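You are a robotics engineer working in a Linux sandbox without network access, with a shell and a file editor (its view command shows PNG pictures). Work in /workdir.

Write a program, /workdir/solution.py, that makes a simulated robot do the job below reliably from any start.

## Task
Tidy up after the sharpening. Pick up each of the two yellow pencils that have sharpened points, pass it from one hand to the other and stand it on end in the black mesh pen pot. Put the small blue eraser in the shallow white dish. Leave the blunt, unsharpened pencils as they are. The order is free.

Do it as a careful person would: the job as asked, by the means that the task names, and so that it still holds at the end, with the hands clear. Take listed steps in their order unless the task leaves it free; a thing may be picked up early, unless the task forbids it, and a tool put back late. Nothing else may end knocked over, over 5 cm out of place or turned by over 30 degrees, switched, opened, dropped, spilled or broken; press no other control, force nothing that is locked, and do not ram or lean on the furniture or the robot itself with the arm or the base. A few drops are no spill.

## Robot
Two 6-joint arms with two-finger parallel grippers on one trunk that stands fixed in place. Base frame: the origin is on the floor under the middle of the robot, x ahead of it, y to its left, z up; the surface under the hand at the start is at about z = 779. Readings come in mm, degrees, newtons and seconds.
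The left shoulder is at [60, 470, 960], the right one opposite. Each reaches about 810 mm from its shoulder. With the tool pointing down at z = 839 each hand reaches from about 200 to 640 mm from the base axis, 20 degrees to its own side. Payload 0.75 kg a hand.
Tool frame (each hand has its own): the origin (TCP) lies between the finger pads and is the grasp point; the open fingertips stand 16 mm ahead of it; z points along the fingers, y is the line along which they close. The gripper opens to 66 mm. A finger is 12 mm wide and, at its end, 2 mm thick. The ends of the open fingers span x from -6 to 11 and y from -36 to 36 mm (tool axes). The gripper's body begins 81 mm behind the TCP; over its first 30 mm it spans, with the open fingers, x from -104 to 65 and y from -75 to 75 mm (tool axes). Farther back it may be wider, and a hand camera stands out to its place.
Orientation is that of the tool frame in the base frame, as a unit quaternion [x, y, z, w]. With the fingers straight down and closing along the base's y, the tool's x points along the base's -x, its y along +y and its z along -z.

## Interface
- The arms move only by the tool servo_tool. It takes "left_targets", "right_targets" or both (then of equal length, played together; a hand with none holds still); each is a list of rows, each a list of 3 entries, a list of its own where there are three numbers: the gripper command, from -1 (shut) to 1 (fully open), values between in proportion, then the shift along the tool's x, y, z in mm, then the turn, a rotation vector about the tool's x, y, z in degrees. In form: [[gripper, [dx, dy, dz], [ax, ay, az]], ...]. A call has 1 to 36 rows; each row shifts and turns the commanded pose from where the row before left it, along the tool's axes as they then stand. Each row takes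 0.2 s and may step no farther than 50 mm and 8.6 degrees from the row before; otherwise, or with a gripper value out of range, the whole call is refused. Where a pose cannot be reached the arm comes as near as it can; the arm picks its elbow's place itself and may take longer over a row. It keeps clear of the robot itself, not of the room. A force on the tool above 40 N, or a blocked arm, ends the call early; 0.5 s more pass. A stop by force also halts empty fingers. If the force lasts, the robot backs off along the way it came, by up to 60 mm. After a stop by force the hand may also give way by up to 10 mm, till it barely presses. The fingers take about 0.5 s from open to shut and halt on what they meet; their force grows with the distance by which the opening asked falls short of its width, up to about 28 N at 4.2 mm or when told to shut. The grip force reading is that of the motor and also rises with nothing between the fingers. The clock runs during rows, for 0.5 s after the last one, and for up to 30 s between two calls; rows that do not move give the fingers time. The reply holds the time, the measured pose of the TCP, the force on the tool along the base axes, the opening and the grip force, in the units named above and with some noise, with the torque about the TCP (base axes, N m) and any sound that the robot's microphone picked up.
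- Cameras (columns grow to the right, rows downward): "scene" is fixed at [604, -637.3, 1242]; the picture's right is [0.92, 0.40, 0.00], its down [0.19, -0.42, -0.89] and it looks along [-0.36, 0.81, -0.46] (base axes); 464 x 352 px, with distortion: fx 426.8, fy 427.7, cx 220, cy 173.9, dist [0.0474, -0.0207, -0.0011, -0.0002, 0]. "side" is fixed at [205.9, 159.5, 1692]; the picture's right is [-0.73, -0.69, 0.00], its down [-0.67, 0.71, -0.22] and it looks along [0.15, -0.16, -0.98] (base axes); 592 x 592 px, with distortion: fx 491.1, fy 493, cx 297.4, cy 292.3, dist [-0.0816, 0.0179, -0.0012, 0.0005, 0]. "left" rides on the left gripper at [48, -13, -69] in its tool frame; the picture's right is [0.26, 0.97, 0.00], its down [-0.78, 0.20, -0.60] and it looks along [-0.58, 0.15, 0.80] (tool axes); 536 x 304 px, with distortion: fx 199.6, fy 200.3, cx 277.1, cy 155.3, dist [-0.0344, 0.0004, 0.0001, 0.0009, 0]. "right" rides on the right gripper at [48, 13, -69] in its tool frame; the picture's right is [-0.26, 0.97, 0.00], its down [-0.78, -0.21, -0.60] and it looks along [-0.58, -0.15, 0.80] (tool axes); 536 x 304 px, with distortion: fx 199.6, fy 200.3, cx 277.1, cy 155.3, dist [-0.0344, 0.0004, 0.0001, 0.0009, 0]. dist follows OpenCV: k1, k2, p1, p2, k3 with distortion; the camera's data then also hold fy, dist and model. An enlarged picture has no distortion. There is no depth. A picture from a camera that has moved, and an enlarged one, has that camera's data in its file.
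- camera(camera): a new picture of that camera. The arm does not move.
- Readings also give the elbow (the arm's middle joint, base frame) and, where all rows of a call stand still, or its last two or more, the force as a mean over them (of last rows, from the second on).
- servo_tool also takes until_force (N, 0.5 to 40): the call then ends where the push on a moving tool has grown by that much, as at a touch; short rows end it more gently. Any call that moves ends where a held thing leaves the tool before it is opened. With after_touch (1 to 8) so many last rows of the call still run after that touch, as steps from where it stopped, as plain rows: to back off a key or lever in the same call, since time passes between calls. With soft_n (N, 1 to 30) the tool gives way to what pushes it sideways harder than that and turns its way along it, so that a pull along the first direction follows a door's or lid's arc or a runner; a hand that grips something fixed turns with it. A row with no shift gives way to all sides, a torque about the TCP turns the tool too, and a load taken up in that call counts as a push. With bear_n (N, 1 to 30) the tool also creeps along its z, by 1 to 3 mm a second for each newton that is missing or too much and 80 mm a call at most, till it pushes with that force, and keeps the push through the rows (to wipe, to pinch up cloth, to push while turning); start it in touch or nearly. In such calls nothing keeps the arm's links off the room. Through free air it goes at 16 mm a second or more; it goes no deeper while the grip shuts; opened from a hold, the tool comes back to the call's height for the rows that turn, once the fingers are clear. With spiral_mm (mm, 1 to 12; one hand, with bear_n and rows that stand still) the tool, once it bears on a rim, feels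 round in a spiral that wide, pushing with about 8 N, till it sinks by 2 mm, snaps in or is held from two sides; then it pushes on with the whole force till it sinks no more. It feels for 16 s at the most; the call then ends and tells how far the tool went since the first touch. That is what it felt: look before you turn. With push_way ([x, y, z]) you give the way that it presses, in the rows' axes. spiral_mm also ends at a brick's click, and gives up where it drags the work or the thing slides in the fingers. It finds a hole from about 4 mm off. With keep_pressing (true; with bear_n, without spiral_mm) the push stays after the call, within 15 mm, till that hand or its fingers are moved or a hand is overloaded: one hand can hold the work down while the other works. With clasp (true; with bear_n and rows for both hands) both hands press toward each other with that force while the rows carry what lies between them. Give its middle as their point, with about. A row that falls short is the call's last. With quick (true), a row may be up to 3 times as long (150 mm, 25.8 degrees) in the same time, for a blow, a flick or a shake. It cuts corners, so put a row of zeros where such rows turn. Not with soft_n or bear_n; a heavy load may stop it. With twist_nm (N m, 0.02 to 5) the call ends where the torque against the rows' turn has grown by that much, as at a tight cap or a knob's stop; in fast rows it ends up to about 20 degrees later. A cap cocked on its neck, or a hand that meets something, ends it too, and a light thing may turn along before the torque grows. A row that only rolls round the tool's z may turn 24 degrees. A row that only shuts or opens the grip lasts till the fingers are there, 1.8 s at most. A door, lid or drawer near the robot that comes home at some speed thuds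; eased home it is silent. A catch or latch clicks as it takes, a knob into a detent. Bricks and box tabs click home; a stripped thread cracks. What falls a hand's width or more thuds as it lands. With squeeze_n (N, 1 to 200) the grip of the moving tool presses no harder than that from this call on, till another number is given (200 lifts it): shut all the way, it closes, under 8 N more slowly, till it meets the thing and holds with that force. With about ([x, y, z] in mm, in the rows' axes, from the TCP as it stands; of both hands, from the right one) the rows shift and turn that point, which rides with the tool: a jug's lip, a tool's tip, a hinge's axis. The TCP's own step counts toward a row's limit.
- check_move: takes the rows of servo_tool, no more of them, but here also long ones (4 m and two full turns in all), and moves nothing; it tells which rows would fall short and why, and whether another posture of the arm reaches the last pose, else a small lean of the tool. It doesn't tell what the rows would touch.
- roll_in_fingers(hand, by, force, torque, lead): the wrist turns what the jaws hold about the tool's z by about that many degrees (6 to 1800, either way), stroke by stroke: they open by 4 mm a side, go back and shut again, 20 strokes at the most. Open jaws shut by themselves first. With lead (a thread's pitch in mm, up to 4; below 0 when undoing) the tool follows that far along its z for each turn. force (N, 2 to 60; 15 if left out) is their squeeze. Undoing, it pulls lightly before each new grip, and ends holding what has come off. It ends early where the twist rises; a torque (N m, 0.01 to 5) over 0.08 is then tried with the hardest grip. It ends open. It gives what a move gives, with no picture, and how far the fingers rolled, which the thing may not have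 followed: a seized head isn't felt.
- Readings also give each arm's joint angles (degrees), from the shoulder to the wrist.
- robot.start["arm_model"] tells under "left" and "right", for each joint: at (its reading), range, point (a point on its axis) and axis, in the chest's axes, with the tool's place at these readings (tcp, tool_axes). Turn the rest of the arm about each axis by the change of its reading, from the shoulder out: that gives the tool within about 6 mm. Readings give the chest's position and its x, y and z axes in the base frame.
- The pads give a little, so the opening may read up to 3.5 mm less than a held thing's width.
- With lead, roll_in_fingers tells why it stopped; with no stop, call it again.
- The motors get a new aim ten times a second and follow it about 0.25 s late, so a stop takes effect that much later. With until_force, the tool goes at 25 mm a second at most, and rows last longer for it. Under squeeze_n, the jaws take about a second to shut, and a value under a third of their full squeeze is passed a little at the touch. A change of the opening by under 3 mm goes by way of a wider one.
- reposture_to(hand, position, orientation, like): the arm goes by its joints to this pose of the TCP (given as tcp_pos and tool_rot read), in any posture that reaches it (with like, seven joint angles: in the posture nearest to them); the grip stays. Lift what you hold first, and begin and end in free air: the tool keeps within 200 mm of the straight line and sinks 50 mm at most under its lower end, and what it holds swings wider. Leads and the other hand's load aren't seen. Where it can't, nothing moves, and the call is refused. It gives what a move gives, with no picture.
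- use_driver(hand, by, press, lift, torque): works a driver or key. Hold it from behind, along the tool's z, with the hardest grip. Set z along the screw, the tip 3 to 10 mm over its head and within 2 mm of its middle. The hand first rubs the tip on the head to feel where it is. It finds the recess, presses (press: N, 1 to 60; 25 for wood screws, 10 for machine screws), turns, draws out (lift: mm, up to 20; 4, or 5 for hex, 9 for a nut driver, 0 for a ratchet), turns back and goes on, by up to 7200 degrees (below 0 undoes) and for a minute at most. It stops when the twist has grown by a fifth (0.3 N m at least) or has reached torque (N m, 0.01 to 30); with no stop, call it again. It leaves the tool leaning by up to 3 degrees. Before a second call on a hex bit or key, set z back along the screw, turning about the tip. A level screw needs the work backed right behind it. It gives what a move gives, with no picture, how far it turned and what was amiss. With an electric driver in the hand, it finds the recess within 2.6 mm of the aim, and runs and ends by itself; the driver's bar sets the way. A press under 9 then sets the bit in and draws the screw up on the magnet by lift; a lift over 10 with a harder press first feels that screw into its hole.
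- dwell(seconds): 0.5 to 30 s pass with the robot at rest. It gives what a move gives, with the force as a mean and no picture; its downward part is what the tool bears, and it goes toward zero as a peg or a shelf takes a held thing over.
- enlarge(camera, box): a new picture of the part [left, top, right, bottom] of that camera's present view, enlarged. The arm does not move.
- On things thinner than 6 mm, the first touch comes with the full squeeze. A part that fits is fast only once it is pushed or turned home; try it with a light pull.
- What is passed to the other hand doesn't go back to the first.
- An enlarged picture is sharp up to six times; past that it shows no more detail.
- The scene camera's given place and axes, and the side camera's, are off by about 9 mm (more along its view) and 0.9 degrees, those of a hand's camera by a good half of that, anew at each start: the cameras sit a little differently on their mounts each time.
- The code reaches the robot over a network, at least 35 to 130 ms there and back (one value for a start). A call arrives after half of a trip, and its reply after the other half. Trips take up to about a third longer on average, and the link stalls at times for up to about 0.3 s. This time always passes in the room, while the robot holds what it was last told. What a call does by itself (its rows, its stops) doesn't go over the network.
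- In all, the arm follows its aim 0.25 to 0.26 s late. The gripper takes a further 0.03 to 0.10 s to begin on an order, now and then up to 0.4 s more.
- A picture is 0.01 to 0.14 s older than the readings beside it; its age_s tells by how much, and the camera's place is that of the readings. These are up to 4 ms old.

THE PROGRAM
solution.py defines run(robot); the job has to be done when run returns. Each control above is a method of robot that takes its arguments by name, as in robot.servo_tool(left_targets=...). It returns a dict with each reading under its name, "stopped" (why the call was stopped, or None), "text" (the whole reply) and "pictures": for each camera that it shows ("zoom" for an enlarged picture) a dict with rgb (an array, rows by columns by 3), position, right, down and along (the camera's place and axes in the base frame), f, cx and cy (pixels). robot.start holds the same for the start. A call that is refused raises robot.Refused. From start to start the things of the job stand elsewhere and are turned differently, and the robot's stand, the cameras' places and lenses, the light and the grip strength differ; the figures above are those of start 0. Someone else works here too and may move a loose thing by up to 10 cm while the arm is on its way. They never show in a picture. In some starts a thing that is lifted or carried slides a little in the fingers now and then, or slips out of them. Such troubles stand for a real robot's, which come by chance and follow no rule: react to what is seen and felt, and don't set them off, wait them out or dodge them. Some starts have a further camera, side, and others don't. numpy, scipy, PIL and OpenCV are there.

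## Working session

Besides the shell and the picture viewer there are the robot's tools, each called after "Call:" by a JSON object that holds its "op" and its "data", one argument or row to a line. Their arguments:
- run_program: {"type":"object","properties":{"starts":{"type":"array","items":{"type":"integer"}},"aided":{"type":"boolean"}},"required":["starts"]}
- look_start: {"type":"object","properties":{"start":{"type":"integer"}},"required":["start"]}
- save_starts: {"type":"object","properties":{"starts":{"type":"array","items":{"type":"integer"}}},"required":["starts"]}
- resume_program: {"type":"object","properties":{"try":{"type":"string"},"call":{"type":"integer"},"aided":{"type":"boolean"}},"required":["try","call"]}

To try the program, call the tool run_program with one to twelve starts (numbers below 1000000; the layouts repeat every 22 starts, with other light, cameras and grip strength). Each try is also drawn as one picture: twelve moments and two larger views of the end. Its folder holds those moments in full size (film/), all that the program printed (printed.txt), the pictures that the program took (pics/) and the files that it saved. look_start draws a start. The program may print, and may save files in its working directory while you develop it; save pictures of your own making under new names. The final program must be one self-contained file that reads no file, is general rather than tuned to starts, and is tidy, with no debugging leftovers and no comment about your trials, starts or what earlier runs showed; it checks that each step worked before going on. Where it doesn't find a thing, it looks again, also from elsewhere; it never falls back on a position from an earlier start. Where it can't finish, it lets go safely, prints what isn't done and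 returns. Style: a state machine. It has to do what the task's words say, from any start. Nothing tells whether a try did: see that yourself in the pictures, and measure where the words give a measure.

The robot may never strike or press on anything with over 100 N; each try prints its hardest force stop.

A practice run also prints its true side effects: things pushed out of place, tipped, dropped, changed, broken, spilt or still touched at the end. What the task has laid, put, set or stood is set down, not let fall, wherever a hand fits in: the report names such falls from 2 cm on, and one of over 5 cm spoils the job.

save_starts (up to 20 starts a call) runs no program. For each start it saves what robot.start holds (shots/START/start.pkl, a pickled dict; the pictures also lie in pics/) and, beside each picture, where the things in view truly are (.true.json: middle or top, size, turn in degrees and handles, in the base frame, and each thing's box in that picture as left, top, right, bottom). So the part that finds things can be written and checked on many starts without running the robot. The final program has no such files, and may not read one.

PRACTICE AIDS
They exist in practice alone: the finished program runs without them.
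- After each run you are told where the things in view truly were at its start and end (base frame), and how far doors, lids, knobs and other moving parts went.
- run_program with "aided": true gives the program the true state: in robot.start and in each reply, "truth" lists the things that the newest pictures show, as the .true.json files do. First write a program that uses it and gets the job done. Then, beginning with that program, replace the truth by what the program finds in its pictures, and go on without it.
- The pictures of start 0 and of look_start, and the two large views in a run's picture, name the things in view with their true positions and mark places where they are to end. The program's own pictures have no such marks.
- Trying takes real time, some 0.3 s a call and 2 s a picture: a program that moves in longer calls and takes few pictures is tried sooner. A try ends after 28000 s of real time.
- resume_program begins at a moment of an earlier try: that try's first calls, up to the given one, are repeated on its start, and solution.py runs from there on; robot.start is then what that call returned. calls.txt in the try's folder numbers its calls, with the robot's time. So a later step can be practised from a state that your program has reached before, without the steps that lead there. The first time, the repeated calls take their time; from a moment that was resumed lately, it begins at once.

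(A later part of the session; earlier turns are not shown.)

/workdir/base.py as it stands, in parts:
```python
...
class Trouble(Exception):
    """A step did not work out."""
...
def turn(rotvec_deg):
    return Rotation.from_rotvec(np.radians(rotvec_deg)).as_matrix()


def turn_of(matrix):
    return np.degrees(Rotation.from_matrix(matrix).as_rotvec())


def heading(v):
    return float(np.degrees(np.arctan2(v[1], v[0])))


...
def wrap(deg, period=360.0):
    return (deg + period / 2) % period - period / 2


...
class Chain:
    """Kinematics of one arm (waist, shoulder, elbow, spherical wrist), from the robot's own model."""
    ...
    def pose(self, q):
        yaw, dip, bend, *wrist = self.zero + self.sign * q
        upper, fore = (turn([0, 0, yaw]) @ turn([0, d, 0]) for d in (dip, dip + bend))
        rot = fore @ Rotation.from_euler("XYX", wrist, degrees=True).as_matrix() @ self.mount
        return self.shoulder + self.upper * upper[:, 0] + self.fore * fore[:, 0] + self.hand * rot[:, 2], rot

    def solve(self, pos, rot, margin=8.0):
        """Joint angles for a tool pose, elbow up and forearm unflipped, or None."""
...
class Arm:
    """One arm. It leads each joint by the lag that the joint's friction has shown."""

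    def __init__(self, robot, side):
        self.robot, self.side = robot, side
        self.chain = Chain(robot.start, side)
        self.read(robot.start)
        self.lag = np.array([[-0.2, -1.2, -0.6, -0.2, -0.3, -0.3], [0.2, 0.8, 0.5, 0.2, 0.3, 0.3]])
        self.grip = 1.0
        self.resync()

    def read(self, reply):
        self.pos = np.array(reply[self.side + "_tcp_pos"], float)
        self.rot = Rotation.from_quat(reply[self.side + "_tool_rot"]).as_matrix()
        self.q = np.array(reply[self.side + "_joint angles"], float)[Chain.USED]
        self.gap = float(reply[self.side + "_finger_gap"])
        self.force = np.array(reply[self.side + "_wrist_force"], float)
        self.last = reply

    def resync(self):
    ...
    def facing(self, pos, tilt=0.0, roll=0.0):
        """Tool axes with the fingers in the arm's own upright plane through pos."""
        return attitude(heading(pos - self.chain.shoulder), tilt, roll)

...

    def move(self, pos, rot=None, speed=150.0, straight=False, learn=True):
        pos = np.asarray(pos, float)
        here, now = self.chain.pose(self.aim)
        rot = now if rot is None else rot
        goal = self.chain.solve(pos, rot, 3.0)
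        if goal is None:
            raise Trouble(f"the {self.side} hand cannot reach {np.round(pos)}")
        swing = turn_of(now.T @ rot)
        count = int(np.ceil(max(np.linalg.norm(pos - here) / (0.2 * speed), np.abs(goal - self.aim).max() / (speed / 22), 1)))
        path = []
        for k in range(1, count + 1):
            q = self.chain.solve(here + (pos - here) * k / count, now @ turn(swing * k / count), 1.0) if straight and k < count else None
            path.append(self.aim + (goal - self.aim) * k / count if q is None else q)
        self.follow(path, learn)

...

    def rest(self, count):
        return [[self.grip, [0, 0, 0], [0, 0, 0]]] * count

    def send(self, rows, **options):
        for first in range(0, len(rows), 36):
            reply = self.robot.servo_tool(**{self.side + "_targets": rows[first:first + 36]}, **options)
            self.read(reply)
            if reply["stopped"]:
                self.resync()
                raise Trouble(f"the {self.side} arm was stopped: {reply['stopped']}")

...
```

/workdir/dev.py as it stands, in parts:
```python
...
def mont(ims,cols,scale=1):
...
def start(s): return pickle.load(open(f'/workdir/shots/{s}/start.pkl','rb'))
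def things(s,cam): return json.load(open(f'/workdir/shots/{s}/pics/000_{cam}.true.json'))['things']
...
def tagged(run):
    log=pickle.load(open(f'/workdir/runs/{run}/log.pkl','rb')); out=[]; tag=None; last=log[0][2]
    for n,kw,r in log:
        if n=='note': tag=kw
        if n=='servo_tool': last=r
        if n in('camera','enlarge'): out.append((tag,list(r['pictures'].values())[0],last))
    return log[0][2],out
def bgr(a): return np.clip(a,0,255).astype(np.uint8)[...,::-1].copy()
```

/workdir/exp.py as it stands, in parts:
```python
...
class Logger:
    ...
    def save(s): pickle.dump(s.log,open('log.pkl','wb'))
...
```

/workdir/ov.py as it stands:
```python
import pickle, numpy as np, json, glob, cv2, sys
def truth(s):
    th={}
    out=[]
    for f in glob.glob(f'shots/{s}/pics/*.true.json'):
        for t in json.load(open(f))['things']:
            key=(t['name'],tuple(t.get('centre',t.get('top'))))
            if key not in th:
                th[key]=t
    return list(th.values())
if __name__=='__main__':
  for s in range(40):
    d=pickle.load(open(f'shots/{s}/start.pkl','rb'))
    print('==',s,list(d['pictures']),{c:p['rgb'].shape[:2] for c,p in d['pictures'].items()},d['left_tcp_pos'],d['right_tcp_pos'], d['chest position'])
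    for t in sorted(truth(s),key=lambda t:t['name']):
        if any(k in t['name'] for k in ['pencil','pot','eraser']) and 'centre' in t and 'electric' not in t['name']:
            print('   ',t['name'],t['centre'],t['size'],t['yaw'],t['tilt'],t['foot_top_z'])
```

```bash
cd /workdir && python - <<'E'
import re
s=open('base.py').read()
a=s.index('    def move(self'); b=s.index('    def rest(self')
new='''    def move(self, pos, rot=None, speed=170.0, straight=False, within=None):
        """Go to a pose, easing in and out; with within, correct until the tool is that near."""
        pos = np.asarray(pos, float)
        here, now = self.chain.pose(self.aim)
        rot = now if rot is None else rot
        goal = self.chain.solve(pos, rot, 3.0)
        if goal is None:
            raise Trouble(f"the {self.side} hand cannot reach {np.round(pos)}")
        swing = turn_of(now.T @ rot)
        length = max(np.linalg.norm(pos - here), 4.5 * np.abs(goal - self.aim).max())
        count = int(np.ceil(max(7.5 * length / speed, np.sqrt(length / 3), 1)))
        path = []
        for share in (1 - np.cos(np.pi * np.arange(1, count) / count)) / 2:
            q = self.chain.solve(here + (pos - here) * share, now @ turn(swing * share), 1.0) if straight else None
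            path.append(self.aim + (goal - self.aim) * share if q is None else q)
        self.follow(path + [goal])
        for _ in range(3 if within else 0):
            if np.linalg.norm(self.pos - pos) < within:
                break
            self.follow([goal])

    def follow(self, path):
        rows, before = [], self.q.copy()
        pos, rot = self.chain.pose(self.aim + self.lead)
        last = self.q if len(path) == 1 else self.aim
        for q in path:
            self.lead = np.clip(self.lead + 12 * (q - last), self.lag[0], self.lag[1])
            self.aim = last = q.copy()
            to_pos, to_rot = self.chain.pose(q + self.lead)
            swing = turn_of(rot.T @ to_rot)
            parts = int(max(np.linalg.norm(to_pos - pos) // 48, np.linalg.norm(swing) // 8.3)) + 1
            for k in range(parts):
                shift = (rot @ turn(swing * k / parts)).T @ (to_pos - pos) / parts
                rows.append([self.grip, shift.tolist(), (swing / parts).tolist()])
            pos, rot = to_pos, to_rot
        self.send(rows + self.rest(2))
        if self.free:
            seen = self.aim + self.lead - self.q
            for j in (0, 1, 2, 4):
                for k, way in enumerate((-1, 1)):
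                    moved = way * (self.q[j] - before[j]) > 0.15
                    if self.lead[j] == self.lag[k, j] and (moved or way * (seen[j] - self.lag[k, j]) > 0):
                        self.lag[k, j] = np.clip(seen[j], *sorted(self.LAG[k, j] * np.array([0.1, 2.5])))

'''
s=s[:a]+new+s[b:]
s=s.replace('''        self.lag = np.array([[-0.2, -1.2, -0.6, -0.2, -0.3, -0.3], [0.2, 0.8, 0.5, 0.2, 0.3, 0.3]])
''','''        self.lag, self.free = self.LAG.copy(), True
''').replace('''    def __init__(self, robot, side):
        self.robot''','''    LAG = np.array([[-0.15, -1.4, -0.6, -0.2, -0.3, -0.3], [0.15, 0.6, 0.4, 0.2, 0.3, 0.3]])

    def __init__(self, robot, side):
        self.robot''')
open('base.py','w').write(s)
E
cat > solution.py <<'E'
import sys; sys.path.insert(0,'/workdir')
from exp import Logger
from base import *
np.set_printoptions(precision=1,suppress=True,linewidth=200,sign=' ')
def run(robot):
    robot=Logger(robot)
    try: main(robot)
    finally: robot.save()
def main(robot):
    R=Arm(robot,'right'); rng=np.random.default_rng(1); out=open('err.txt','w')
    def go(p,o,tag,**k):
        R.move(p,o,**k); e=[R.pos-p]
        for i in range(2):
            R.follow([R.chain.solve(p,o,3)]); e.append(R.pos-p)
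        print(tag,*e,np.array2string(R.lag[:,[0,1,2,4]].T.ravel(),precision=2),file=out,flush=True)
    for k in range(3):
        p=np.array([rng.uniform(400,520),rng.uniform(-280,-100),930]); o=R.facing(p,rng.uniform(5,15),rng.uniform(-30,30))
        go(p,o,'far  ')
        p=p-[0,0,60]; go(p,o,'down ',straight=True)
        for i in range(2):
            p=p+np.r_[rng.uniform(-6,6,2),0]; go(p,o,'small',straight=True)
        p=p-[0,0,20]; go(p,o,'down2',straight=True)
        p=p+[0,0,40]; go(p,o,'up   ',straight=True)
E
```

```text
(no output)
```

Call:
{"op": "run_program", "data": {
  "starts": [0,3],
  "aided": true
}}

```text
start 0: the program ran to its end; ended at 73 s after 54 calls; force stops 0; side effects: none; picture: runs/007_start0/film.png
truly, at the start (base frame, mm): sharpened pencil middle [460.0, -30.0, 789.0], turned 180.0 degrees; pen pot top [468.0, 184.0, 764.0], turned 6.0 degrees; sharpened pencil middle [459.0, -105.0, 789.0], turned -174.0 degrees; small block eraser middle [487.0, -200.0, 789.0], turned -22.0 degrees; eraser dish middle [266.0, 133.0, 770.0], turned 114.0 degrees; small block eraser middle [287.0, 121.0, 768.0], turned 126.0 degrees; small block eraser middle [271.0, 157.0, 768.0], turned 117.0 degrees; small block eraser middle [261.0, 109.0, 768.0], turned 108.0 degrees; pen pot middle [468.0, 184.0, 809.0], turned 6.0 degrees; electric pencil sharpener middle [323.0, 341.0, 840.0], turned -96.0 degrees; small barrel plug middle [314.0, 287.0, 781.0], turned -6.0 degrees; shavings bin middle [310.0, 353.0, 859.0], turned -96.0 degrees; steel ruler middle [303.0, -121.0, 780.0], turned -90.0 degrees; extension cord middle [384.0, 331.0, 710.0]; sticky note middle [500.0, -152.0, 785.0], turned -84.0 degrees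; sharpener lead middle [398.0, 422.0, 771.0]
truly, at the end (base frame, mm): sharpened pencil middle [460.0, -30.0, 789.0], turned 180.0 degrees; pen pot top [468.0, 184.0, 764.0], turned 6.0 degrees; sharpened pencil middle [459.0, -105.0, 789.0], turned -174.0 degrees; small block eraser middle [487.0, -200.0, 789.0], turned -22.0 degrees; eraser dish middle [266.0, 133.0, 770.0], turned 114.0 degrees; sticky note middle [500.0, -152.0, 785.0], turned -84.0 degrees; square work board middle [511.0, -151.0, 782.0], turned -89.0 degrees; steel ruler middle [303.0, -121.0, 780.0], turned -90.0 degrees; small block eraser middle [287.0, 121.0, 768.0], turned 126.0 degrees; small block eraser middle [271.0, 157.0, 768.0], turned 117.0 degrees; small block eraser middle [261.0, 109.0, 768.0], turned 108.0 degrees; pen pot middle [468.0, 184.0, 809.0], turned 6.0 degrees; electric pencil sharpener middle [323.0, 341.0, 840.0], turned -96.0 degrees; small barrel plug middle [314.0, 287.0, 781.0], turned -6.0 degrees; shavings bin middle [310.0, 353.0, 859.0], turned -96.0 degrees; unsharpened pencil middle [747.0, -221.0, 820.0], turned -171.0 degrees

start 3: the program ran to its end; ended at 73 s after 54 calls; force stops 0; side effects: none; picture: runs/007_start3/film.png
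truly, at the start (base frame, mm): sharpened pencil middle [460.0, -80.0, 789.0], turned 180.0 degrees; pen pot top [486.0, 143.0, 764.0], turned 89.0 degrees; sharpened pencil middle [459.0, -155.0, 789.0], turned -174.0 degrees; small block eraser middle [457.0, -328.0, 789.0], turned -70.0 degrees; eraser dish middle [338.0, 108.0, 770.0], turned -85.0 degrees; sticky note middle [500.0, -202.0, 785.0], turned -84.0 degrees; steel ruler middle [303.0, -171.0, 780.0], turned -90.0 degrees; square work board middle [511.0, -201.0, 782.0], turned -89.0 degrees; sharpener rotor middle [323.0, 291.0, 874.0], turned to -0.0 degrees (shut 0.0, open 360.0); small block eraser middle [325.0, 87.0, 768.0], turned -82.0 degrees; small block eraser middle [322.0, 127.0, 768.0], turned -73.0 degrees; small block eraser middle [351.0, 129.0, 768.0], turned -91.0 degrees; electric pencil sharpener middle [323.0, 291.0, 840.0], turned -96.0 degrees; shavings bin middle [310.0, 303.0, 859.0], turned -96.0 degrees; small barrel plug middle [314.0, 237.0, 781.0], turned -6.0 degrees; pen pot middle [486.0, 143.0, 809.0], turned 89.0 degrees
truly, at the end (base frame, mm): sharpened pencil middle [460.0, -80.0, 789.0], turned 180.0 degrees; pen pot top [486.0, 143.0, 764.0], turned 89.0 degrees; sharpened pencil middle [459.0, -155.0, 789.0], turned -174.0 degrees; small block eraser middle [457.0, -328.0, 789.0], turned -70.0 degrees; eraser dish middle [338.0, 108.0, 770.0], turned -85.0 degrees; sticky note middle [500.0, -202.0, 785.0], turned -84.0 degrees; square work board middle [511.0, -201.0, 782.0], turned -89.0 degrees; steel ruler middle [303.0, -171.0, 780.0], turned -90.0 degrees; sharpener rotor middle [323.0, 291.0, 874.0], turned to -0.0 degrees (shut 0.0, open 360.0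); small block eraser middle [325.0, 87.0, 768.0], turned -82.0 degrees; small block eraser middle [322.0, 127.0, 768.0], turned -73.0 degrees; small block eraser middle [351.0, 129.0, 768.0], turned -91.0 degrees; electric pencil sharpener middle [323.0, 291.0, 840.0], turned -96.0 degrees; shavings bin middle [310.0, 303.0, 859.0], turned -96.0 degrees; unsharpened pencil middle [742.0, -143.0, 820.0], turned -171.0 degrees; unsharpened pencil middle [747.0, -205.0, 820.0], turned -171.0 degrees
truly, parts that move: sharpener rotor turns from 0 (shut) to 360 (open) degrees: -0 at the start, -0 to -0 on the way, -0 at the end
```

```bash
cd /workdir && cat runs/007_start*/err.txt
```

```text
far   [ 0.2 -0.6  0. ] [ 0.3  0.  -1.6] [-1.5  0.3 -0.3] [-0.01  0.22 -1.4   0.54 -0.45  0.4  -0.2   0.05]
down  [-1.3  0.4  1.2] [-1.6  0.2 -1.3] [ 0.6  1.3  0.1] [-0.14  0.22 -1.4   0.58 -0.37  0.39 -0.22  0.05]
small [-1.1  0.  -4.6] [-0.3  0.4  0.2] [ 0.5  0.1  1.2] [-0.14  0.22 -1.82  0.58 -0.32  0.29 -0.17  0.12]
small [-0.9 -1.  -1.1] [-0.1  0.  -0.4] [-0.3  0.6 -0.3] [-0.05  0.38 -1.82  0.48 -0.48  0.51 -0.43  0.21]
down2 [-0.2  1.2  0.1] [-0.4  1.  -0.2] [-0.8 -0.3 -0.4] [-0.16  0.38 -1.82  0.56 -0.52  0.46 -0.15  0.38]
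up    [-0.6 -0.8 -1.5] [-0.9  0.8  1.4] [ 0.   0.7  1.2] [-0.16  0.27 -1.9   0.56 -0.25  0.53 -0.28  0.03]
far   [-1.2  0.2  1.7] [-0.6  1.4  0.5] [-0.7  1.9 -0.5] [-0.01  0.34 -1.62  0.71 -0.41  0.48 -0.18  0.28]
down  [-3.3  1.2 -0.9] [-3.4  1.  -3.4] [ 1.4  0.9  2.5] [-0.01  0.34 -1.62  0.71 -0.4   0.04 -0.06  0.14]
small [-0.1  2.6  1.9] [-0.7  1.3  1.1] [-2.   0.5 -2. ] [-0.01  0.3  -1.62  0.56 -0.4   0.13 -0.39  0.08]
small [ 0.3  2.9  1.3] [-0.8  2.   0.7] [-0.9  2.   0.5] [-0.01  0.33 -1.45  0.63 -0.4   0.11 -0.03  0.11]
down2 [-0.7  2.6  1.6] [-1.   2.4 -0.8] [-1.3  1.9 -0.8] [-0.01  0.35 -1.45  0.59 -0.4   0.36 -0.39  0.11]
up    [-2.1  1.8 -1.6] [-0.6  1.2 -0.2] [-0.   2.1  0.5] [-0.01  0.35 -1.59  0.59 -0.6   0.36 -0.32  0.04]
far   [-0.6  0.7  0.5] [ 0.3  0.4  1.4] [-0.2  0.8 -2.3] [-0.01  0.29 -1.31  0.55 -0.77  0.04 -0.03  0.39]
down  [ 0.1  2.5  2.7] [-1.3  1.3 -0.3] [-2.3  0.  -0.6] [-0.28  0.29 -1.31  0.63 -0.77  0.55 -0.48  0.39]
small [ 0.2  0.7  0.8] [ 0.8 -0.8 -1.5] [-1.3  1.6 -0.8] [-0.1   0.08 -1.43  0.51 -0.31  0.38 -0.11  0.03]
small [-0.6 -1.2 -0.8] [ 0.1  1.6  0.7] [-0.1  0.7  0.2] [-0.1   0.24 -1.43  0.63 -0.67  0.38 -0.11  0.41]
down2 [-0.3  0.6 -0.3] [-1.5 -0.3 -3.2] [-0.1  0.5  0.9] [-0.1   0.31 -1.55  0.51 -0.28  0.07 -0.03  0.03]
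up    [-1.6  0.9 -1.6] [ 0.7  1.6  3.3] [-0.1  0.3  0.9] [-0.17  0.31 -1.51  0.63 -0.09  0.25 -0.03  0.09]
far   [ 1.3  1.7  1.4] [ 1.7  2.2  1.4] [ 0.8 -0.5 -2.1] [-0.2   0.02 -1.91  0.34 -0.06  0.99 -0.62  0.3 ]
down  [ 0.5 -1.4 -1. ] [ 0.7 -1.3 -1.4] [-0.4 -1.3 -1.3] [-0.2   0.17 -1.91  0.26 -0.16  0.99 -0.51  0.15]
small [-1.  -1.7 -2.2] [ 0.2 -2.2 -0.3] [ 1.  -0.2  0.4] [-0.01  0.24 -1.97  0.26 -0.24  0.65 -0.27  0.03]
small [ 0.4 -1.   1.9] [-0.1  0.9  0.4] [-1.   0.  -1.3] [-0.13  0.12 -1.97  0.46 -0.17  0.68 -0.54  0.03]
down2 [-0.1  0.9  0.6] [ 0.1 -0.3 -0.4] [ 1.2 -0.7 -0.5] [-0.15  0.12 -1.97  0.4  -0.17  0.75 -0.41  0.03]
up    [ 0.9 -1.4 -0.4] [ 1.5  1.   3.4] [ 0.  -0.2 -1.3] [-0.15  0.12 -2.01  0.4  -0.06  0.33 -0.25  0.03]
far   [-0.2  0.6  6. ] [ 0.1  0.4  1.7] [-1.8  0.1 -2.2] [-0.14  0.12 -1.32  0.57 -0.12  0.31 -0.15  0.03]
down  [-0.4  0.3  1.3] [ 0.1  0.2 -0.5] [-1.1  0.5 -0.7] [-0.14  0.18 -1.32  0.69 -0.22  0.41 -0.3   0.03]
small [-0.9  0.5 -1. ] [-0.   0.8 -0.2] [-0.4  1.   0. ] [-0.14  0.1  -1.37  0.69 -0.22  0.41 -0.22  0.07]
small [ 0.1  2.   0.1] [-1.6  0.2 -0.5] [ 1.1  1.2  1.3] [-0.14  0.1  -1.5   0.69 -0.14  0.67 -0.36  0.07]
down2 [-1.5 -0.3 -0.4] [-0.6  0.  -1.3] [-0.1  0.5 -0.4] [-0.14  0.1  -1.5   0.66 -0.06  0.44 -0.44  0.07]
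up    [-1.1 -0.7 -0.7] [-0.4 -0.6  1.3] [-0.2  1.8 -1.2] [-0.14  0.09 -1.34  0.42 -0.17  0.58 -0.47  0.03]
far   [ 0.7 -1.8 -0.7] [ 0.9  1.7  1.3] [-2.1 -1.1 -0.6] [-0.14  0.2  -1.18  0.42 -0.06  0.25 -0.24  0.03]
down  [ 1.2  1.5  2.9] [ 0.  -0.1  1. ] [ 0.4 -1.3 -1.4] [-0.03  0.2  -1.18  0.56 -0.06  0.56 -0.4   0.03]
small [-1.  -0.1 -1.1] [ 0.1 -0.2 -0.3] [-0.3  0.3 -0.2] [-0.06  0.07 -1.18  0.56 -0.11  0.69 -0.54  0.03]
small [-0.5 -1.7 -0.3] [ 0.5  0.8  0.5] [ 0.5 -0.3 -0.9] [-0.06  0.13 -1.37  0.59 -0.06  0.86 -0.64  0.03]
down2 [-0.6 -0.3 -0.5] [-0.7 -0.3 -1.7] [ 0.5  0.3 -0.8] [-0.06  0.15 -1.58  0.46 -0.06  0.65 -0.45  0.03]
up    [-1.1 -0.9 -0.2] [ 0.1  0.4  1.1] [ 0.8  1.   1.9] [-0.06  0.15 -1.46  0.59 -0.19  0.65 -0.45  0.03]
```

```bash
cd /workdir && python - <<'E'
s=open('base.py').read()
s=s.replace('''        self.q = np.array(reply[self.side + "_joint angles"], float)[Chain.USED]
''','''        self.q = np.array(reply[self.side + "_joint angles"], float)[Chain.USED]
        finer = self.chain.solve(self.pos, self.rot, 0.0)
        if finer is not None and np.abs(finer - self.q).max() < 3:
            self.q = finer
''')
s=s.replace('''                        self.lag[k, j] = np.clip(seen[j], *sorted(self.LAG[k, j] * np.array([0.1, 2.5])))
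''','''                        shown = np.clip(seen[j], *sorted(self.LAG[k, j] * np.array([0.0, 2.5])))
                        self.lag[k, j] += 0.7 * (shown - self.lag[k, j])
''')
open('base.py','w').write(s)
E
cat > t1.py <<'E'
from dev import *
ims=[]
for s in (0,3,7,10):
    st,T=tagged(f'006_start{s}')
    for idx in ((0,1,3),(4,6,8,9)):
        m=np.max([T[i][1]['rgb'] for i in idx],0)
        c=m[60:180,170:400]; ims.append(cv2.resize(bgr(c),None,fx=3,fy=3,interpolation=cv2.INTER_CUBIC))
cv2.imwrite('v/a.png',mont(ims,2,0.9))
E
python t1.py
```

```text
(no output)
```

View /workdir/v/a.png

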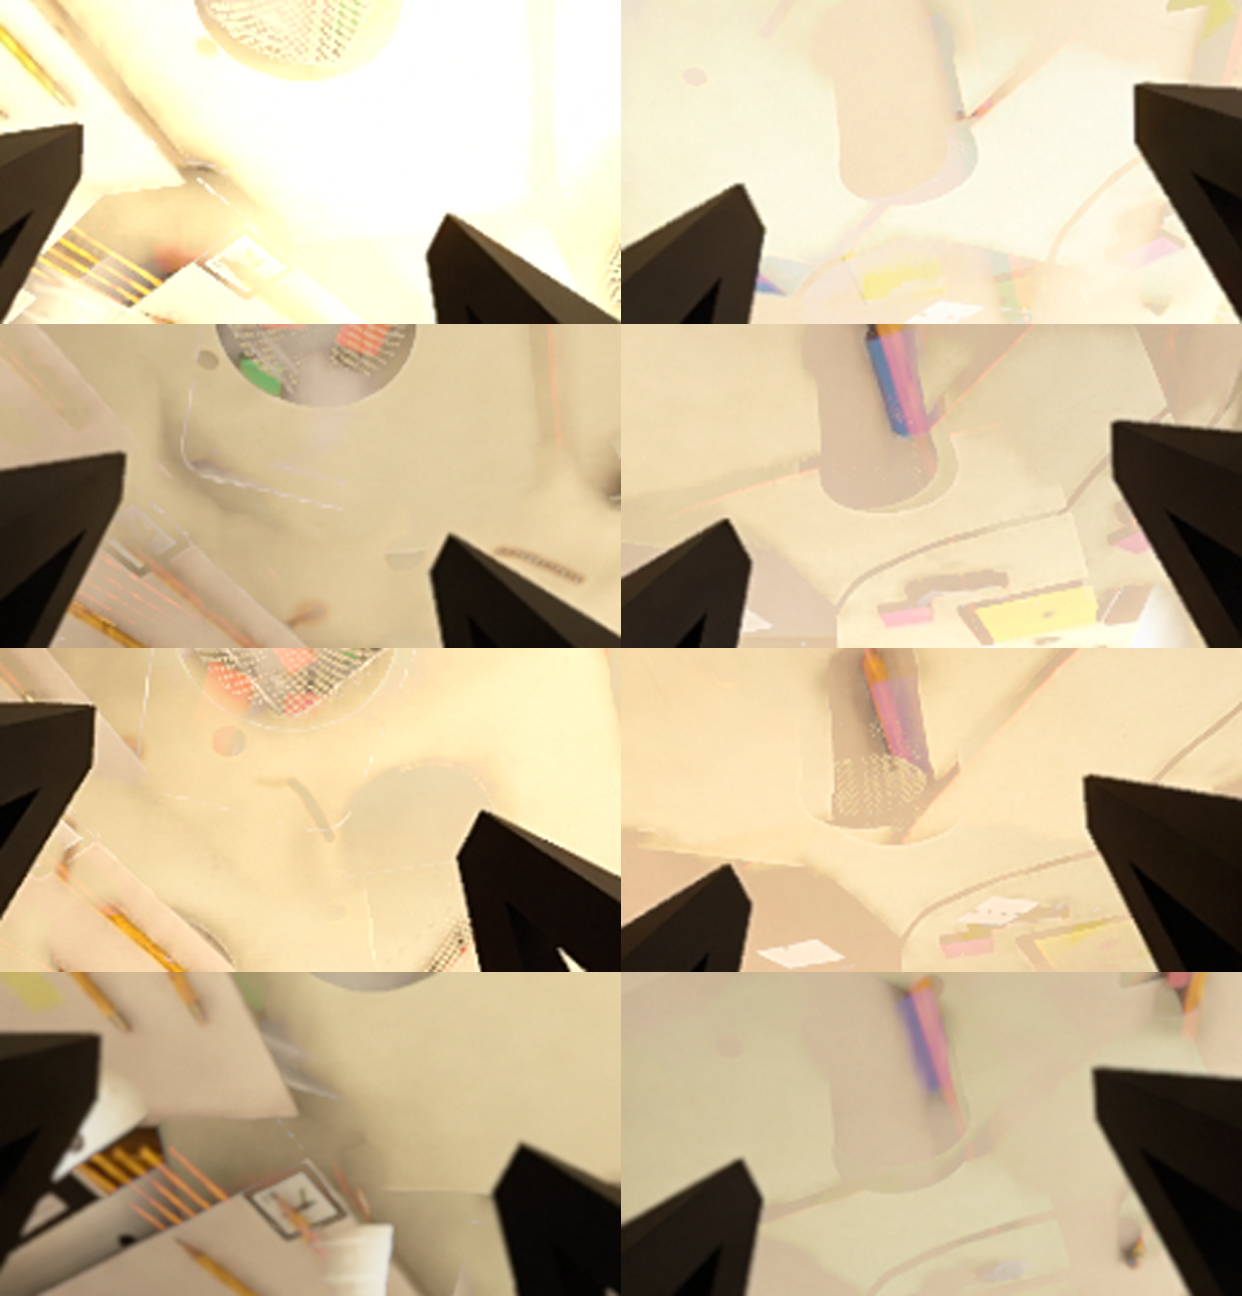

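```bash
cd /workdir && cat > t2.py <<'E'
from ov import truth
from dev import *
from base import *
st=start(0); print(Chain(st,'left').limits.T)
LS=np.array([60,470,0.]); RS=np.array([60,-470,0.])
def boxdist(p,t):
    R=turn([0,0,t['yaw']]); l=np.abs((p-np.array(t['centre']))@R)[:2]-np.array(t['size'][:2])/2
    return np.linalg.norm(np.maximum(l,0))
for s in range(22):
    T=truth(s); g=lambda n:[t for t in T if t['name']==n and 'centre' in t]
    d=g('eraser dish')[0]; p=g('pen pot')[0]; sh=g('electric pencil sharpener'); e=[t for t in g('small block eraser') if t['centre'][2]>780][0]
    D=np.array(d['centre']);P=np.array(p['centre']); n=lambda v:np.linalg.norm(v[:2])
    hd=heading(D-LS); hp=heading(P-LS)
    others=[np.array(t['centre']) for t in g('small block eraser') if t['centre'][2]<780]
    free=4*D-sum(others) if len(others)==3 else D
    print(f"{s:2d} dish {D[:2]} yawrel {wrap(d['yaw']-hd,180):4.0f} L{n(free-LS):4.0f} R{n(free-RS):4.0f} pot@{n(P-free):4.0f} brg {wrap(heading(P-free)-hd):4.0f}",
      (f"| sharp edge {boxdist(free,sh[0]):4.0f} brg {wrap(heading(np.array(sh[0]['centre'])-free)-hd):4.0f} | pot {P[:2]} L{n(P-LS):4.0f} R{n(P-RS):4.0f} sharp {boxdist(P,sh[0]):4.0f} brg {wrap(heading(np.array(sh[0]['centre'])-P)-hp):4.0f}" if sh else ''),'| er',e['centre'][:2],e['yaw'],f"{n(np.array(e['centre'])-RS):.0f}")
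print(sh[0], {t['name'] for s in range(22) for t in truth(s)})
E
python t2.py
```

```text
[[-175. -104.    2. -175. -105. -175.]
 [ 175.   70.  178.  175.  126.  175.]]
 0 dish [266. 133.] yawrel   -7 L 374 R 642 pot@ 226 brg   68 | sharp edge  159 brg  127 | pot [468. 184.] L 498 R 771 sharp  155 brg  168 | er [487.0, -200.0] -22.0 505
 1 dish [371. 191.] yawrel   32 L 427 R 750 pot@ 274 brg   17 | sharp edge   91 brg  140 | pot [641.  85.] L 697 R 803 sharp  312 brg  170 | er [495.0, -246.0] 109.0 489
 2 dish [341. 180.] yawrel   59 L 402 R 732 pot@ 151 brg   23 | sharp edge   98 brg  129 | pot [496. 141.] L 546 R 751 sharp  175 brg  159 | er [526.0, -203.0] 133.0 537
 3 dish [338. 108.] yawrel  -33 L 481 R 632 pot@ 143 brg   75 | sharp edge  153 brg  151 | pot [486. 143.] L 537 R 746 sharp  163 brg  175 | er [457.0, -328.0] -70.0 422
 4 dish [442.  21.] yawrel   34 L 581 R 602 pot@ 152 brg   69 | sharp edge  229 brg  149 | pot [563.  63.] L 647 R 733 sharp  238 brg  169 | er [557.0, -274.0] 30.0 534
 5 dish [267. 171.] yawrel  -31 L 339 R 687 pot@ 352 brg   45 | sharp edge  114 brg  120 | pot [598. 128.] L 638 R 804 sharp  292 brg  175 | er [538.0, -208.0] 83.0 545
 6 dish [320.  92.] yawrel  -40 L 483 R 606 pot@ 153 brg   37 | sharp edge  173 brg  148 | pot [478.  22.] L 613 R 646 sharp  251 brg  167 | er [461.0, -283.0] 15.0 442
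 7 dish [360. 108.] yawrel   56 L 472 R 627 pot@ 179 brg   55 | sharp edge  152 brg  145 | pot [519. 107.] L 585 R 737 sharp  211 brg  175 | er [490.0, -291.0] -113.0 466
 8 dish [273. 108.] yawrel   62 L 417 R 637 pot@ 178 brg   44 | sharp edge  175 brg  141 | pot [464.  76.] L 564 R 679 sharp  241 brg  162 | er [449.0, -205.0] 115.0 471
 9 dish [256. 145.] yawrel   81 L 391 R 622 pot@ 203 brg   69 | sharp edge  180 brg  129 | pot [443. 161.] L 492 R 738 sharp  157 brg  163 | er [498.0, -247.0] 35.0 492
10 dish [311. 111.] yawrel  -59 L 461 R 613 pot@ 190 brg   65 | sharp edge  214 brg  132 | pot [503. 120.] L 565 R 738 sharp  197 brg  159 | er [456.0, -231.0] 65.0 463
11 dish [329. 115.] yawrel  -30 L 470 R 635 pot@ 149 brg   57 | sharp edge  195 brg  148 | pot [495. 108.] L 566 R 723 sharp  230 brg  166 | er [430.0, -292.0] 38.0 411
12 dish [321. 152.] yawrel   13 L 395 R 666 pot@ 194 brg   38 | sharp edge  145 brg  132 | pot [485. 111.] L 556 R 720 sharp  222 brg  165 | er [525.0, -200.0] -177.0 538
13 dish [363. 142.] yawrel  -88 L 432 R 706 pot@ 235 brg   49 | sharp edge  130 brg  135 | pot [602. 173.] L 618 R 841 sharp  228 brg  172 | er [568.0, -191.0] 180.0 580
14 dish [341.  63.] yawrel  -47 L 518 R 588 pot@ 243 brg   63 | sharp edge  201 brg  152 | pot [592.  72.] L 664 R 759 sharp  290 brg  178 | er [549.0, -211.0] -32.0 553
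15 dish [377. 159.] yawrel   34 L 453 R 724 pot@ 134 brg   12 | sharp edge  122 brg  143 | pot [512.  98.] L 585 R 726 sharp  221 brg  159 | er [563.0, -258.0] -63.0 546
16 dish [379. 123.] yawrel   32 L 480 R 692 pot@ 146 brg   22 | sharp edge  166 brg  158 | pot [533.  70.] L 619 R 718 sharp  283 brg  168 | er [403.0, -290.0] 52.0 387
17 dish [449. 161.] yawrel   19 L 512 R 760 pot@ 115 brg   44 | sharp edge  141 brg  158 | pot [587. 180.] L 602 R 837 sharp  212 brg  172 | er [541.0, -196.0] -20.0 554
18 dish [365. 122.] yawrel   49 L 466 R 688 pot@ 145 brg   19 | sharp edge  159 brg  156 | pot [511.  65.] L 606 R 700 sharp  274 brg  166 | er [424.0, -160.0] -165.0 478
19 dish [266. 145.] yawrel   29 L 375 R 638 pot@ 265 brg   51 | sharp edge  163 brg  125 | pot [504. 111.] L 571 R 731 sharp  233 brg  167 | er [466.0, -273.0] 94.0 451
20 dish [291. 161.] yawrel  -28 L 361 R 682 pot@ 192 brg   50 | sharp edge  122 brg  126 | pot [465. 166.] L 506 R 754 sharp  166 brg  166 | er [401.0, -162.0] -170.0 460
21 dish [363. 157.] yawrel  -10 L 458 R 700 pot@ 169 brg   54 | sharp edge  145 brg  140 | pot [553. 174.] L 575 R 811 sharp  188 brg  168 | er [500.0, -248.0] 136.0 493
{'name': 'electric pencil sharpener', 'centre': [373.0, 341.0, 840.0], 'size': [90.0, 78.0, 160.0], 'yaw': -96.0, 'tilt': 0, 'foot_top_z': [760.0, 920.0], 'box': [318, 113, 356, 182]} {'electric pencil sharpener', 'steel ruler', 'small barrel plug', 'sticky note', 'sharpener rotor', 'sharpener lead', 'square work board', 'extension cord', 'shavings bin', 'pen pot', 'sharpened pencil', 'eraser dish', 'small block eraser', 'unsharpened pencil'}
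```

```bash
cd /workdir && cat > vision.py <<'E'
import cv2
import numpy as np
from scipy import ndimage
from scipy.optimize import minimize
from base import *

# Sizes of the things, in mm.
PENCIL_LENGTH, PENCIL_WIDTH, PAINT_LENGTH = 190.0, 7.5, 145.0
ERASER_SIZE = np.array([30.0, 17.0, 9.0])
DISH_SIZE, DISH_RIM, DISH_FLOOR = np.array([100.0, 75.0]), 20.0, 4.0
POT_RADIUS, POT_RIM, POT_FLOOR = 40.0, 98.0, 4.0


class View:
    """A picture with the camera's place, axes and lens."""

    def __init__(self, picture):
        self.rgb = np.asarray(picture["rgb"], np.float32)
        self.rot = Rotation.from_matrix(np.array([picture[k] for k in ("right", "down", "along")], float).T).as_matrix()
        self.pos = np.array(picture["position"], float)
        self.focal = np.array([picture["f"], picture.get("fy", picture["f"])], float)
        self.centre = np.array([picture["cx"], picture["cy"]], float)
        self.dist = np.array(picture.get("dist", np.zeros(5)), float)
        self.size = np.array(self.rgb.shape[1::-1])

    def project(self, points):
        local = (np.asarray(points, float) - self.pos) @ self.rot
        flat = np.clip(local[..., :2] / np.maximum(local[..., 2:], 1e-3), -2.0, 2.0)
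        x, y = flat[..., 0], flat[..., 1]
        k1, k2, p1, p2, _ = self.dist
        r2 = np.minimum(x * x + y * y, 3.0)
        gain = 1 + k1 * r2 + k2 * r2 * r2
        bent = [x * gain + 2 * p1 * x * y + p2 * (r2 + 2 * x * x), y * gain + p1 * (r2 + 2 * y * y) + 2 * p2 * x * y]
        return np.stack(bent, -1) * self.focal + self.centre

    def sees(self, points, border=0):
        pixel = self.project(points)
        return np.all((pixel >= border) & (pixel <= self.size - 1 - border), -1)

    def on_level(self, point, z):
        """Where the line of sight through a point meets the level z."""
        way = point - self.pos
        return self.pos + way * (z - self.pos[2]) / way[2]

    def plan(self, middle, half, step):
        """The picture redrawn from above on the level of middle: a grid of points and their colours."""
        x, y = (np.arange(-h, h + step / 2, step) for h in np.broadcast_to(half, 2))
        grid = np.stack(np.meshgrid(x, y, [0.0]), -1)[:, :, 0] + middle
        return grid, lookup(self.rgb, self.project(grid))


def lookup(image, pixels):
    """The image's values at any array of pixel positions; zero outside."""
    flat = pixels.reshape(-1, 2).astype(np.float32)
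    padded = np.resize(flat, (len(flat) // 1024 + 1, 1024, 2))
    values = cv2.remap(image, padded, None, cv2.INTER_LINEAR).reshape((-1,) + image.shape[2:])
    return values[:len(flat)].reshape(pixels.shape[:-1] + image.shape[2:])


def best_of(score, middle, span, steps, rounds=4):
    """The parameters with the highest score, by ever finer grids round the best so far."""
    middle, span, steps = np.array(middle, float), np.array(span, float), np.broadcast_to(steps, len(span))
    for _ in range(rounds):
        axes = [np.linspace(-s, s, n) if s else [0.0] for s, n in zip(span, steps)]
        trials = middle + np.stack(np.meshgrid(*axes), -1).reshape(-1, len(span))
        scores = np.concatenate([score(part) for part in np.array_split(trials, len(trials) // 4000 + 1)])
        middle, span, steps = trials[scores.argmax()], span * 2 / (steps - 1), np.full(len(span), 5)
    return middle, float(scores.max())


def lightness(rgb):
    return np.log(rgb.mean(-1) + 20.0).astype(np.float32)


def yellowness(rgb):
    red, green, blue = np.moveaxis(rgb, -1, 0)
    return (np.minimum(red, 1.3 * green) - blue) / np.maximum(np.maximum(red, green), 45.0)


def blueness(rgb):
    red, green, blue = np.moveaxis(rgb, -1, 0)
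    return np.minimum(blue - red, 2.5 * (green - red)) / np.maximum(np.maximum(blue, green), 40.0) * (blue > 0.9 * green)
E
cat > t3.py <<'E'
from dev import *
from vision import *
from scipy.optimize import least_squares
np.set_printoptions(precision=2,suppress=True,linewidth=200,sign=' ')
data=[]
for s in (0,1,2,3,5,6,7,8,9,10,11):
    st,T=tagged(f'006_start{s}')
    for side,idx in (('left',(0,1,3)),('right',(4,6,8,9))):
        m=np.max([T[i][1]['rgb'] for i in idx],0)
        v=View(st['pictures'][side]); R=Rotation.from_quat(st[side+'_tool_rot']).as_matrix()
        v.pos=R.T@(v.pos-st[side+'_tcp_pos']); v.rot=R.T@v.rot; v.rgb=m.astype(np.float32)
        data.append((s,side,v))
def outline(m):
    xa,xb,y,z,xc,yc,xd,yd=m
    out=[]
    for sg in(-1,1):
        c=np.array([[xc,sg*yc,z-18],[xa,sg*y,z],[xb,sg*y,z],[xd,sg*yd,z-18]])
        out.append(np.array([[a+(b-a)*t for t in np.linspace(.1,.9,8)] for a,b in zip(c[:-1],c[1:])]))
    return np.array(out)
def fit(v,m,x0=(0,0,0),span=13):
    P=outline(m); px=v.project(P); d=px[:,:,-1]-px[:,:,0]; n=np.stack([d[...,1],-d[...,0]],-1); n/=np.linalg.norm(n,axis=-1,keepdims=True)
    n*=np.sign(np.sum(n[:,1]*(px[::-1,1,0]-px[:,1,0]),-1))[:,None,None]
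    g=cv2.GaussianBlur(np.minimum(v.rgb.mean(-1),150),(0,0),0.8)
    def sc(X):
        p=v.project(P[None]-X[:,None,None,None]); o=1.5*n[None,:,:,None]
        return (lookup(g,p+o)-lookup(g,p-o)).mean((1,2,3))
    return best_of(sc,x0,[span]*3,19 if span>5 else 5),sc
m=np.array([6,-6,33,16,9,39,-6,33.])
for it in range(5):
    F=[fit(v,m)[0] for s,side,v in data]; X=np.array([f[0] for f in F])
    print(m,X[::2].mean(0),X[1::2].mean(0),X.std(0),np.mean([f[1] for f in F]))
    def cost(u):
        mm=np.r_[m[0],u[0],m[2:4],u[1:]]
        return -np.mean([fit(v,mm,x,1)[0][1] for (s,side,v),x in list(zip(data,X))[::3]])
    if it<4:
        u=minimize(cost,np.r_[m[1],m[4:]],method='Nelder-Mead',options=dict(maxfev=70,initial_simplex=np.r_[m[1],m[4:]]+np.r_[np.zeros((1,5)),2*np.eye(5)])).x
        m=np.r_[m[0],u[0],m[2:4],u[1:]]
for (s,side,v),f in zip(data,F): print(s,side,v.pos,f[0],round(f[1]),np.abs(v.pos).round(0))
ims=[]
for (s,side,v),f in list(zip(data,F))[:22:3]:
    im=cv2.resize(bgr(v.rgb[60:180,170:400]),None,fx=2,fy=2,interpolation=cv2.INTER_CUBIC)
    for p in v.project(outline(m)-f[0]).reshape(-1,2): cv2.circle(im,tuple(np.round((p-[170,60])*2+.5).astype(int).tolist()),1,(0,0,255),-1)
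    ims.append(im)
cv2.imwrite('v/a.png',mont(ims,2))
E
time python t3.py
```

```text
[ 6. -6. 33. 16.  9. 39. -6. 33.] [-4.65  0.53  1.46] [-2.92 -0.79  0.21] [ 5.48  2.77  5.59] 83.49013553966175
[  6.    -3.89  33.    16.     9.64  42.05 -10.65  34.87] [-3.99  0.39  1.38] [-2.12 -0.67  0.18] [ 5.57  2.77  5.61] 95.3482596657493
[  6.    -3.84  33.    16.     9.49  42.56 -10.54  34.83] [-3.99  0.39  1.38] [-2.1  -0.67  0.18] [ 5.58  2.77  5.6 ] 95.42591060291637
[  6.    -3.84  33.    16.     9.49  42.56 -10.54  34.83] [-3.99  0.39  1.38] [-2.1  -0.67  0.18] [ 5.58  2.77  5.6 ] 95.42591060291637
[  6.    -3.84  33.    16.     9.49  42.56 -10.54  34.83] [-3.99  0.39  1.38] [-2.1  -0.67  0.18] [ 5.58  2.77  5.6 ] 95.42591060291637
0 left [ 48.61 -12.55 -68.81] [ 0.72  3.97  0.18] 83 [ 49.  13.  69.]
0 right [ 48.64  12.61 -69.04] [-6.68 -5.78  3.07] 88 [ 49.  13.  69.]
1 left [ 47.69 -13.51 -68.75] [ 5.78  3.61 -4.33] 95 [ 48.  14.  69.]
1 right [ 47.61  12.35 -68.92] [-3.43 -4.33 -2.35] 94 [ 48.  12.  69.]
2 left [ 46.73 -13.14 -68.94] [-11.92  -0.18  12.46] 98 [ 47.  13.  69.]
2 right [ 46.89  12.74 -69.02] [ 0.54  2.89 -0.18] 92 [ 47.  13.  69.]
3 left [ 46.91 -11.62 -67.74] [  6.32  -1.81 -11.01] 95 [ 47.  12.  68.]
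3 right [ 48.23  12.98 -68.9 ] [-4.88 -2.53  2.17] 99 [ 48.  13.  69.]
5 left [ 47.03 -11.94 -69.02] [-7.22  0.72  9.39] 88 [ 47.  12.  69.]
5 right [ 47.91  13.21 -68.85] [ 0.72 -0.18  3.07] 97 [ 48.  13.  69.]
6 left [ 48.65 -12.11 -68.84] [-11.19  -0.9    4.15] 109 [ 49.  12.  69.]
6 right [ 47.76  12.59 -67.9 ] [  4.87   2.89 -10.83] 106 [ 48.  13.  68.]
7 left [ 47.29 -12.9  -68.85] [-9.39  3.25 -0.18] 91 [ 47.  13.  69.]
7 right [ 46.89  12.98 -69.2 ] [ 2.35  1.26 -1.08] 102 [ 47.  13.  69.]
8 left [ 47.12 -13.4  -68.76] [-3.07 -3.61 -1.44] 91 [ 47.  13.  69.]
8 right [ 47.25  12.45 -68.73] [-5.96 -3.43  6.68] 94 [ 47.  12.  69.]
9 left [ 47.03 -12.97 -68.89] [ 2.17 -1.63 -1.81] 96 [ 47.  13.  69.]
9 right [ 47.32  12.74 -69.32] [-0.36 -1.26  2.35] 96 [ 47.  13.  69.]
10 left [ 47.75 -13.81 -68.76] [-12.64   0.9    7.76] 95 [ 48.  14.  69.]
10 right [ 47.71  12.13 -69.22] [-1.81 -1.08 -4.88] 100 [ 48.  12.  69.]
11 left [ 47.13 -12.54 -68.83] [-3.43  0.   -0.  ] 98 [ 47.  13.  69.]
11 right [ 47.35  12.95 -69.13] [-8.49  4.15  3.97] 90 [ 47.  13.  69.]
real	0m43.703s
user	0m41.046s
sys	0m3.074s
```

```bash
cd /workdir && cat > t4.py <<'E'
from dev import *
from vision import *
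np.set_printoptions(precision=2,suppress=True,linewidth=200,sign=' ')
st,T=tagged('006_start1')
for tag,p,r in T[3:7]:
    side='left' if tag['tag'] in('pot_left',) else 'right'
    v=View(p); R=Rotation.from_quat(r[side+'_tool_rot']).as_matrix()
    print(p['position'],p['along'],R.T@(v.pos-r[side+'_tcp_pos']),(R.T@v.rot)[:,2],p.get('age_s'))
print(st['pictures']['right']['position'],st['right_tcp_pos'])
# scene crops round pot and dish
ims=[]
for s in range(0,40,2):
    st=start(s); v=View(st['pictures']['scene']); th=things(s,'scene')
    g,c=v.plan(np.array([460,0,765.]),(260,360),2.5)
    ims.append(np.ascontiguousarray(bgr(c).transpose(1,0,2)[::-1,::-1]))
cv2.imwrite('v/a.png',mont(ims,5))
E
python t4.py
```

```text
[  522.4   145.9  1040.1] [ 0.8  -0.35 -0.49] [ 47.37 -13.27 -68.97] [-0.58  0.15  0.8 ] 0.027
[ 374.7 -106.8  947.1] [ 0.74 -0.07 -0.66] [ 47.62  12.2  -68.85] [-0.58 -0.15  0.8 ] 0.025
[ 398.3 -104.8  887.2] [ 0.74 -0.07 -0.66] [ 47.67  12.08 -69.11] [-0.58 -0.15  0.8 ] 0.024
[ 496.7 -294.7  943.9] [-0.06  0.6  -0.8 ] [ 48.37  12.57 -69.11] [-0.58 -0.15  0.8 ] 0.022
[ 279.2 -124.9 1076.2] [326.4, -137.8, 1007.1]
```

View /workdir/v/a.png

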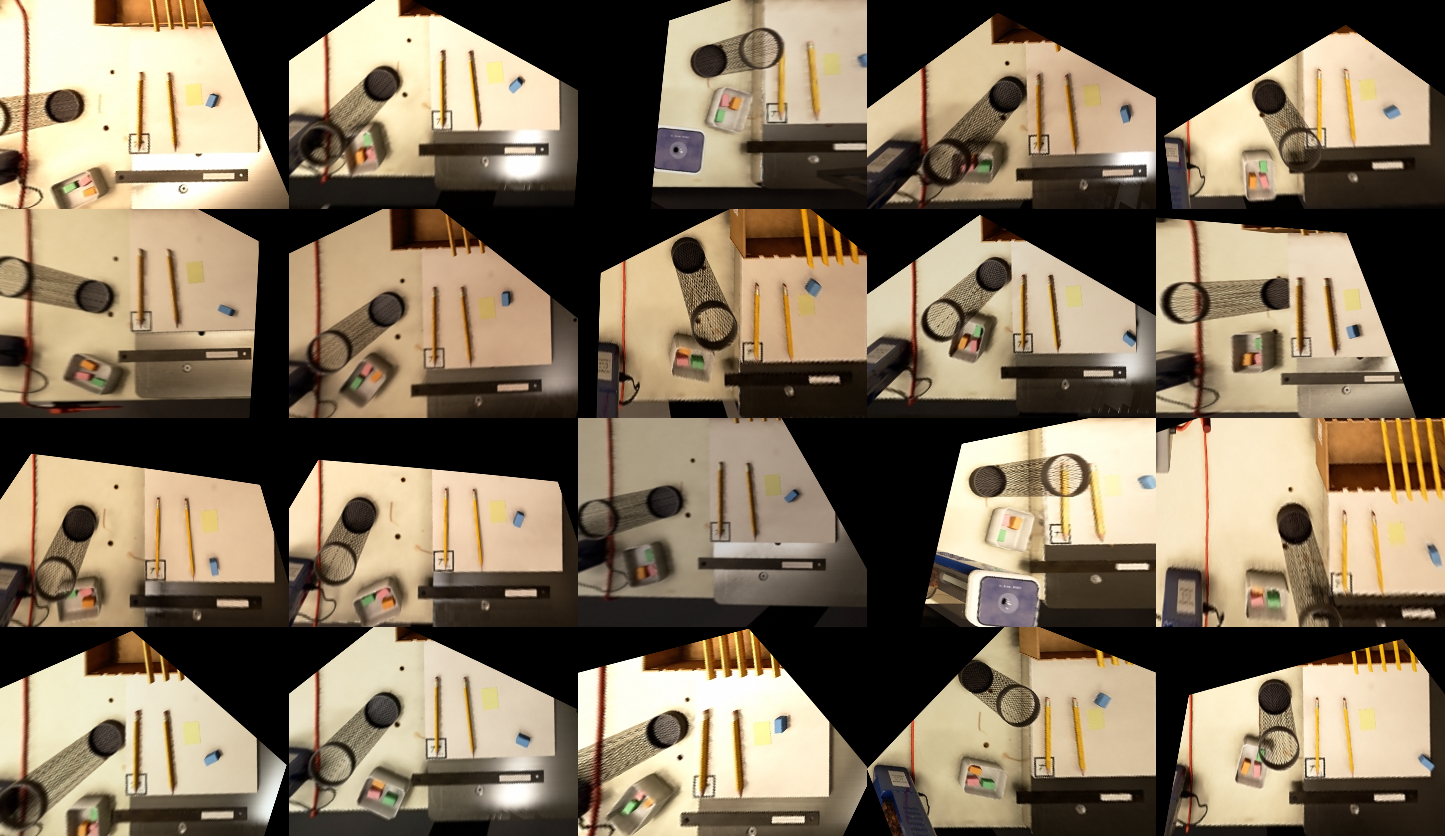

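```bash
cd /workdir && cat > t5.py <<'E'
from dev import *
from vision import *
ims=[]
for s in (0,1,2,3,5,6,7,8,9,10,11):
    st,T=tagged(f'006_start{s}'); D=[t for t in st['truth'] if t['name']=='eraser dish'][0]
    v=View(T[1][1]); g,c=v.plan(np.r_[D['centre'][:2],780.],85,0.75)
    ims.append(bgr(c)); ims.append(np.clip(yellowness(c)*500+60,0,255).astype(np.uint8))
cv2.imwrite('v/a.png',mont(ims,6))
print(T[1][1]['along'])
E
python t5.py
```

```text
[ 0.2187 -0.557  -0.8012]
```

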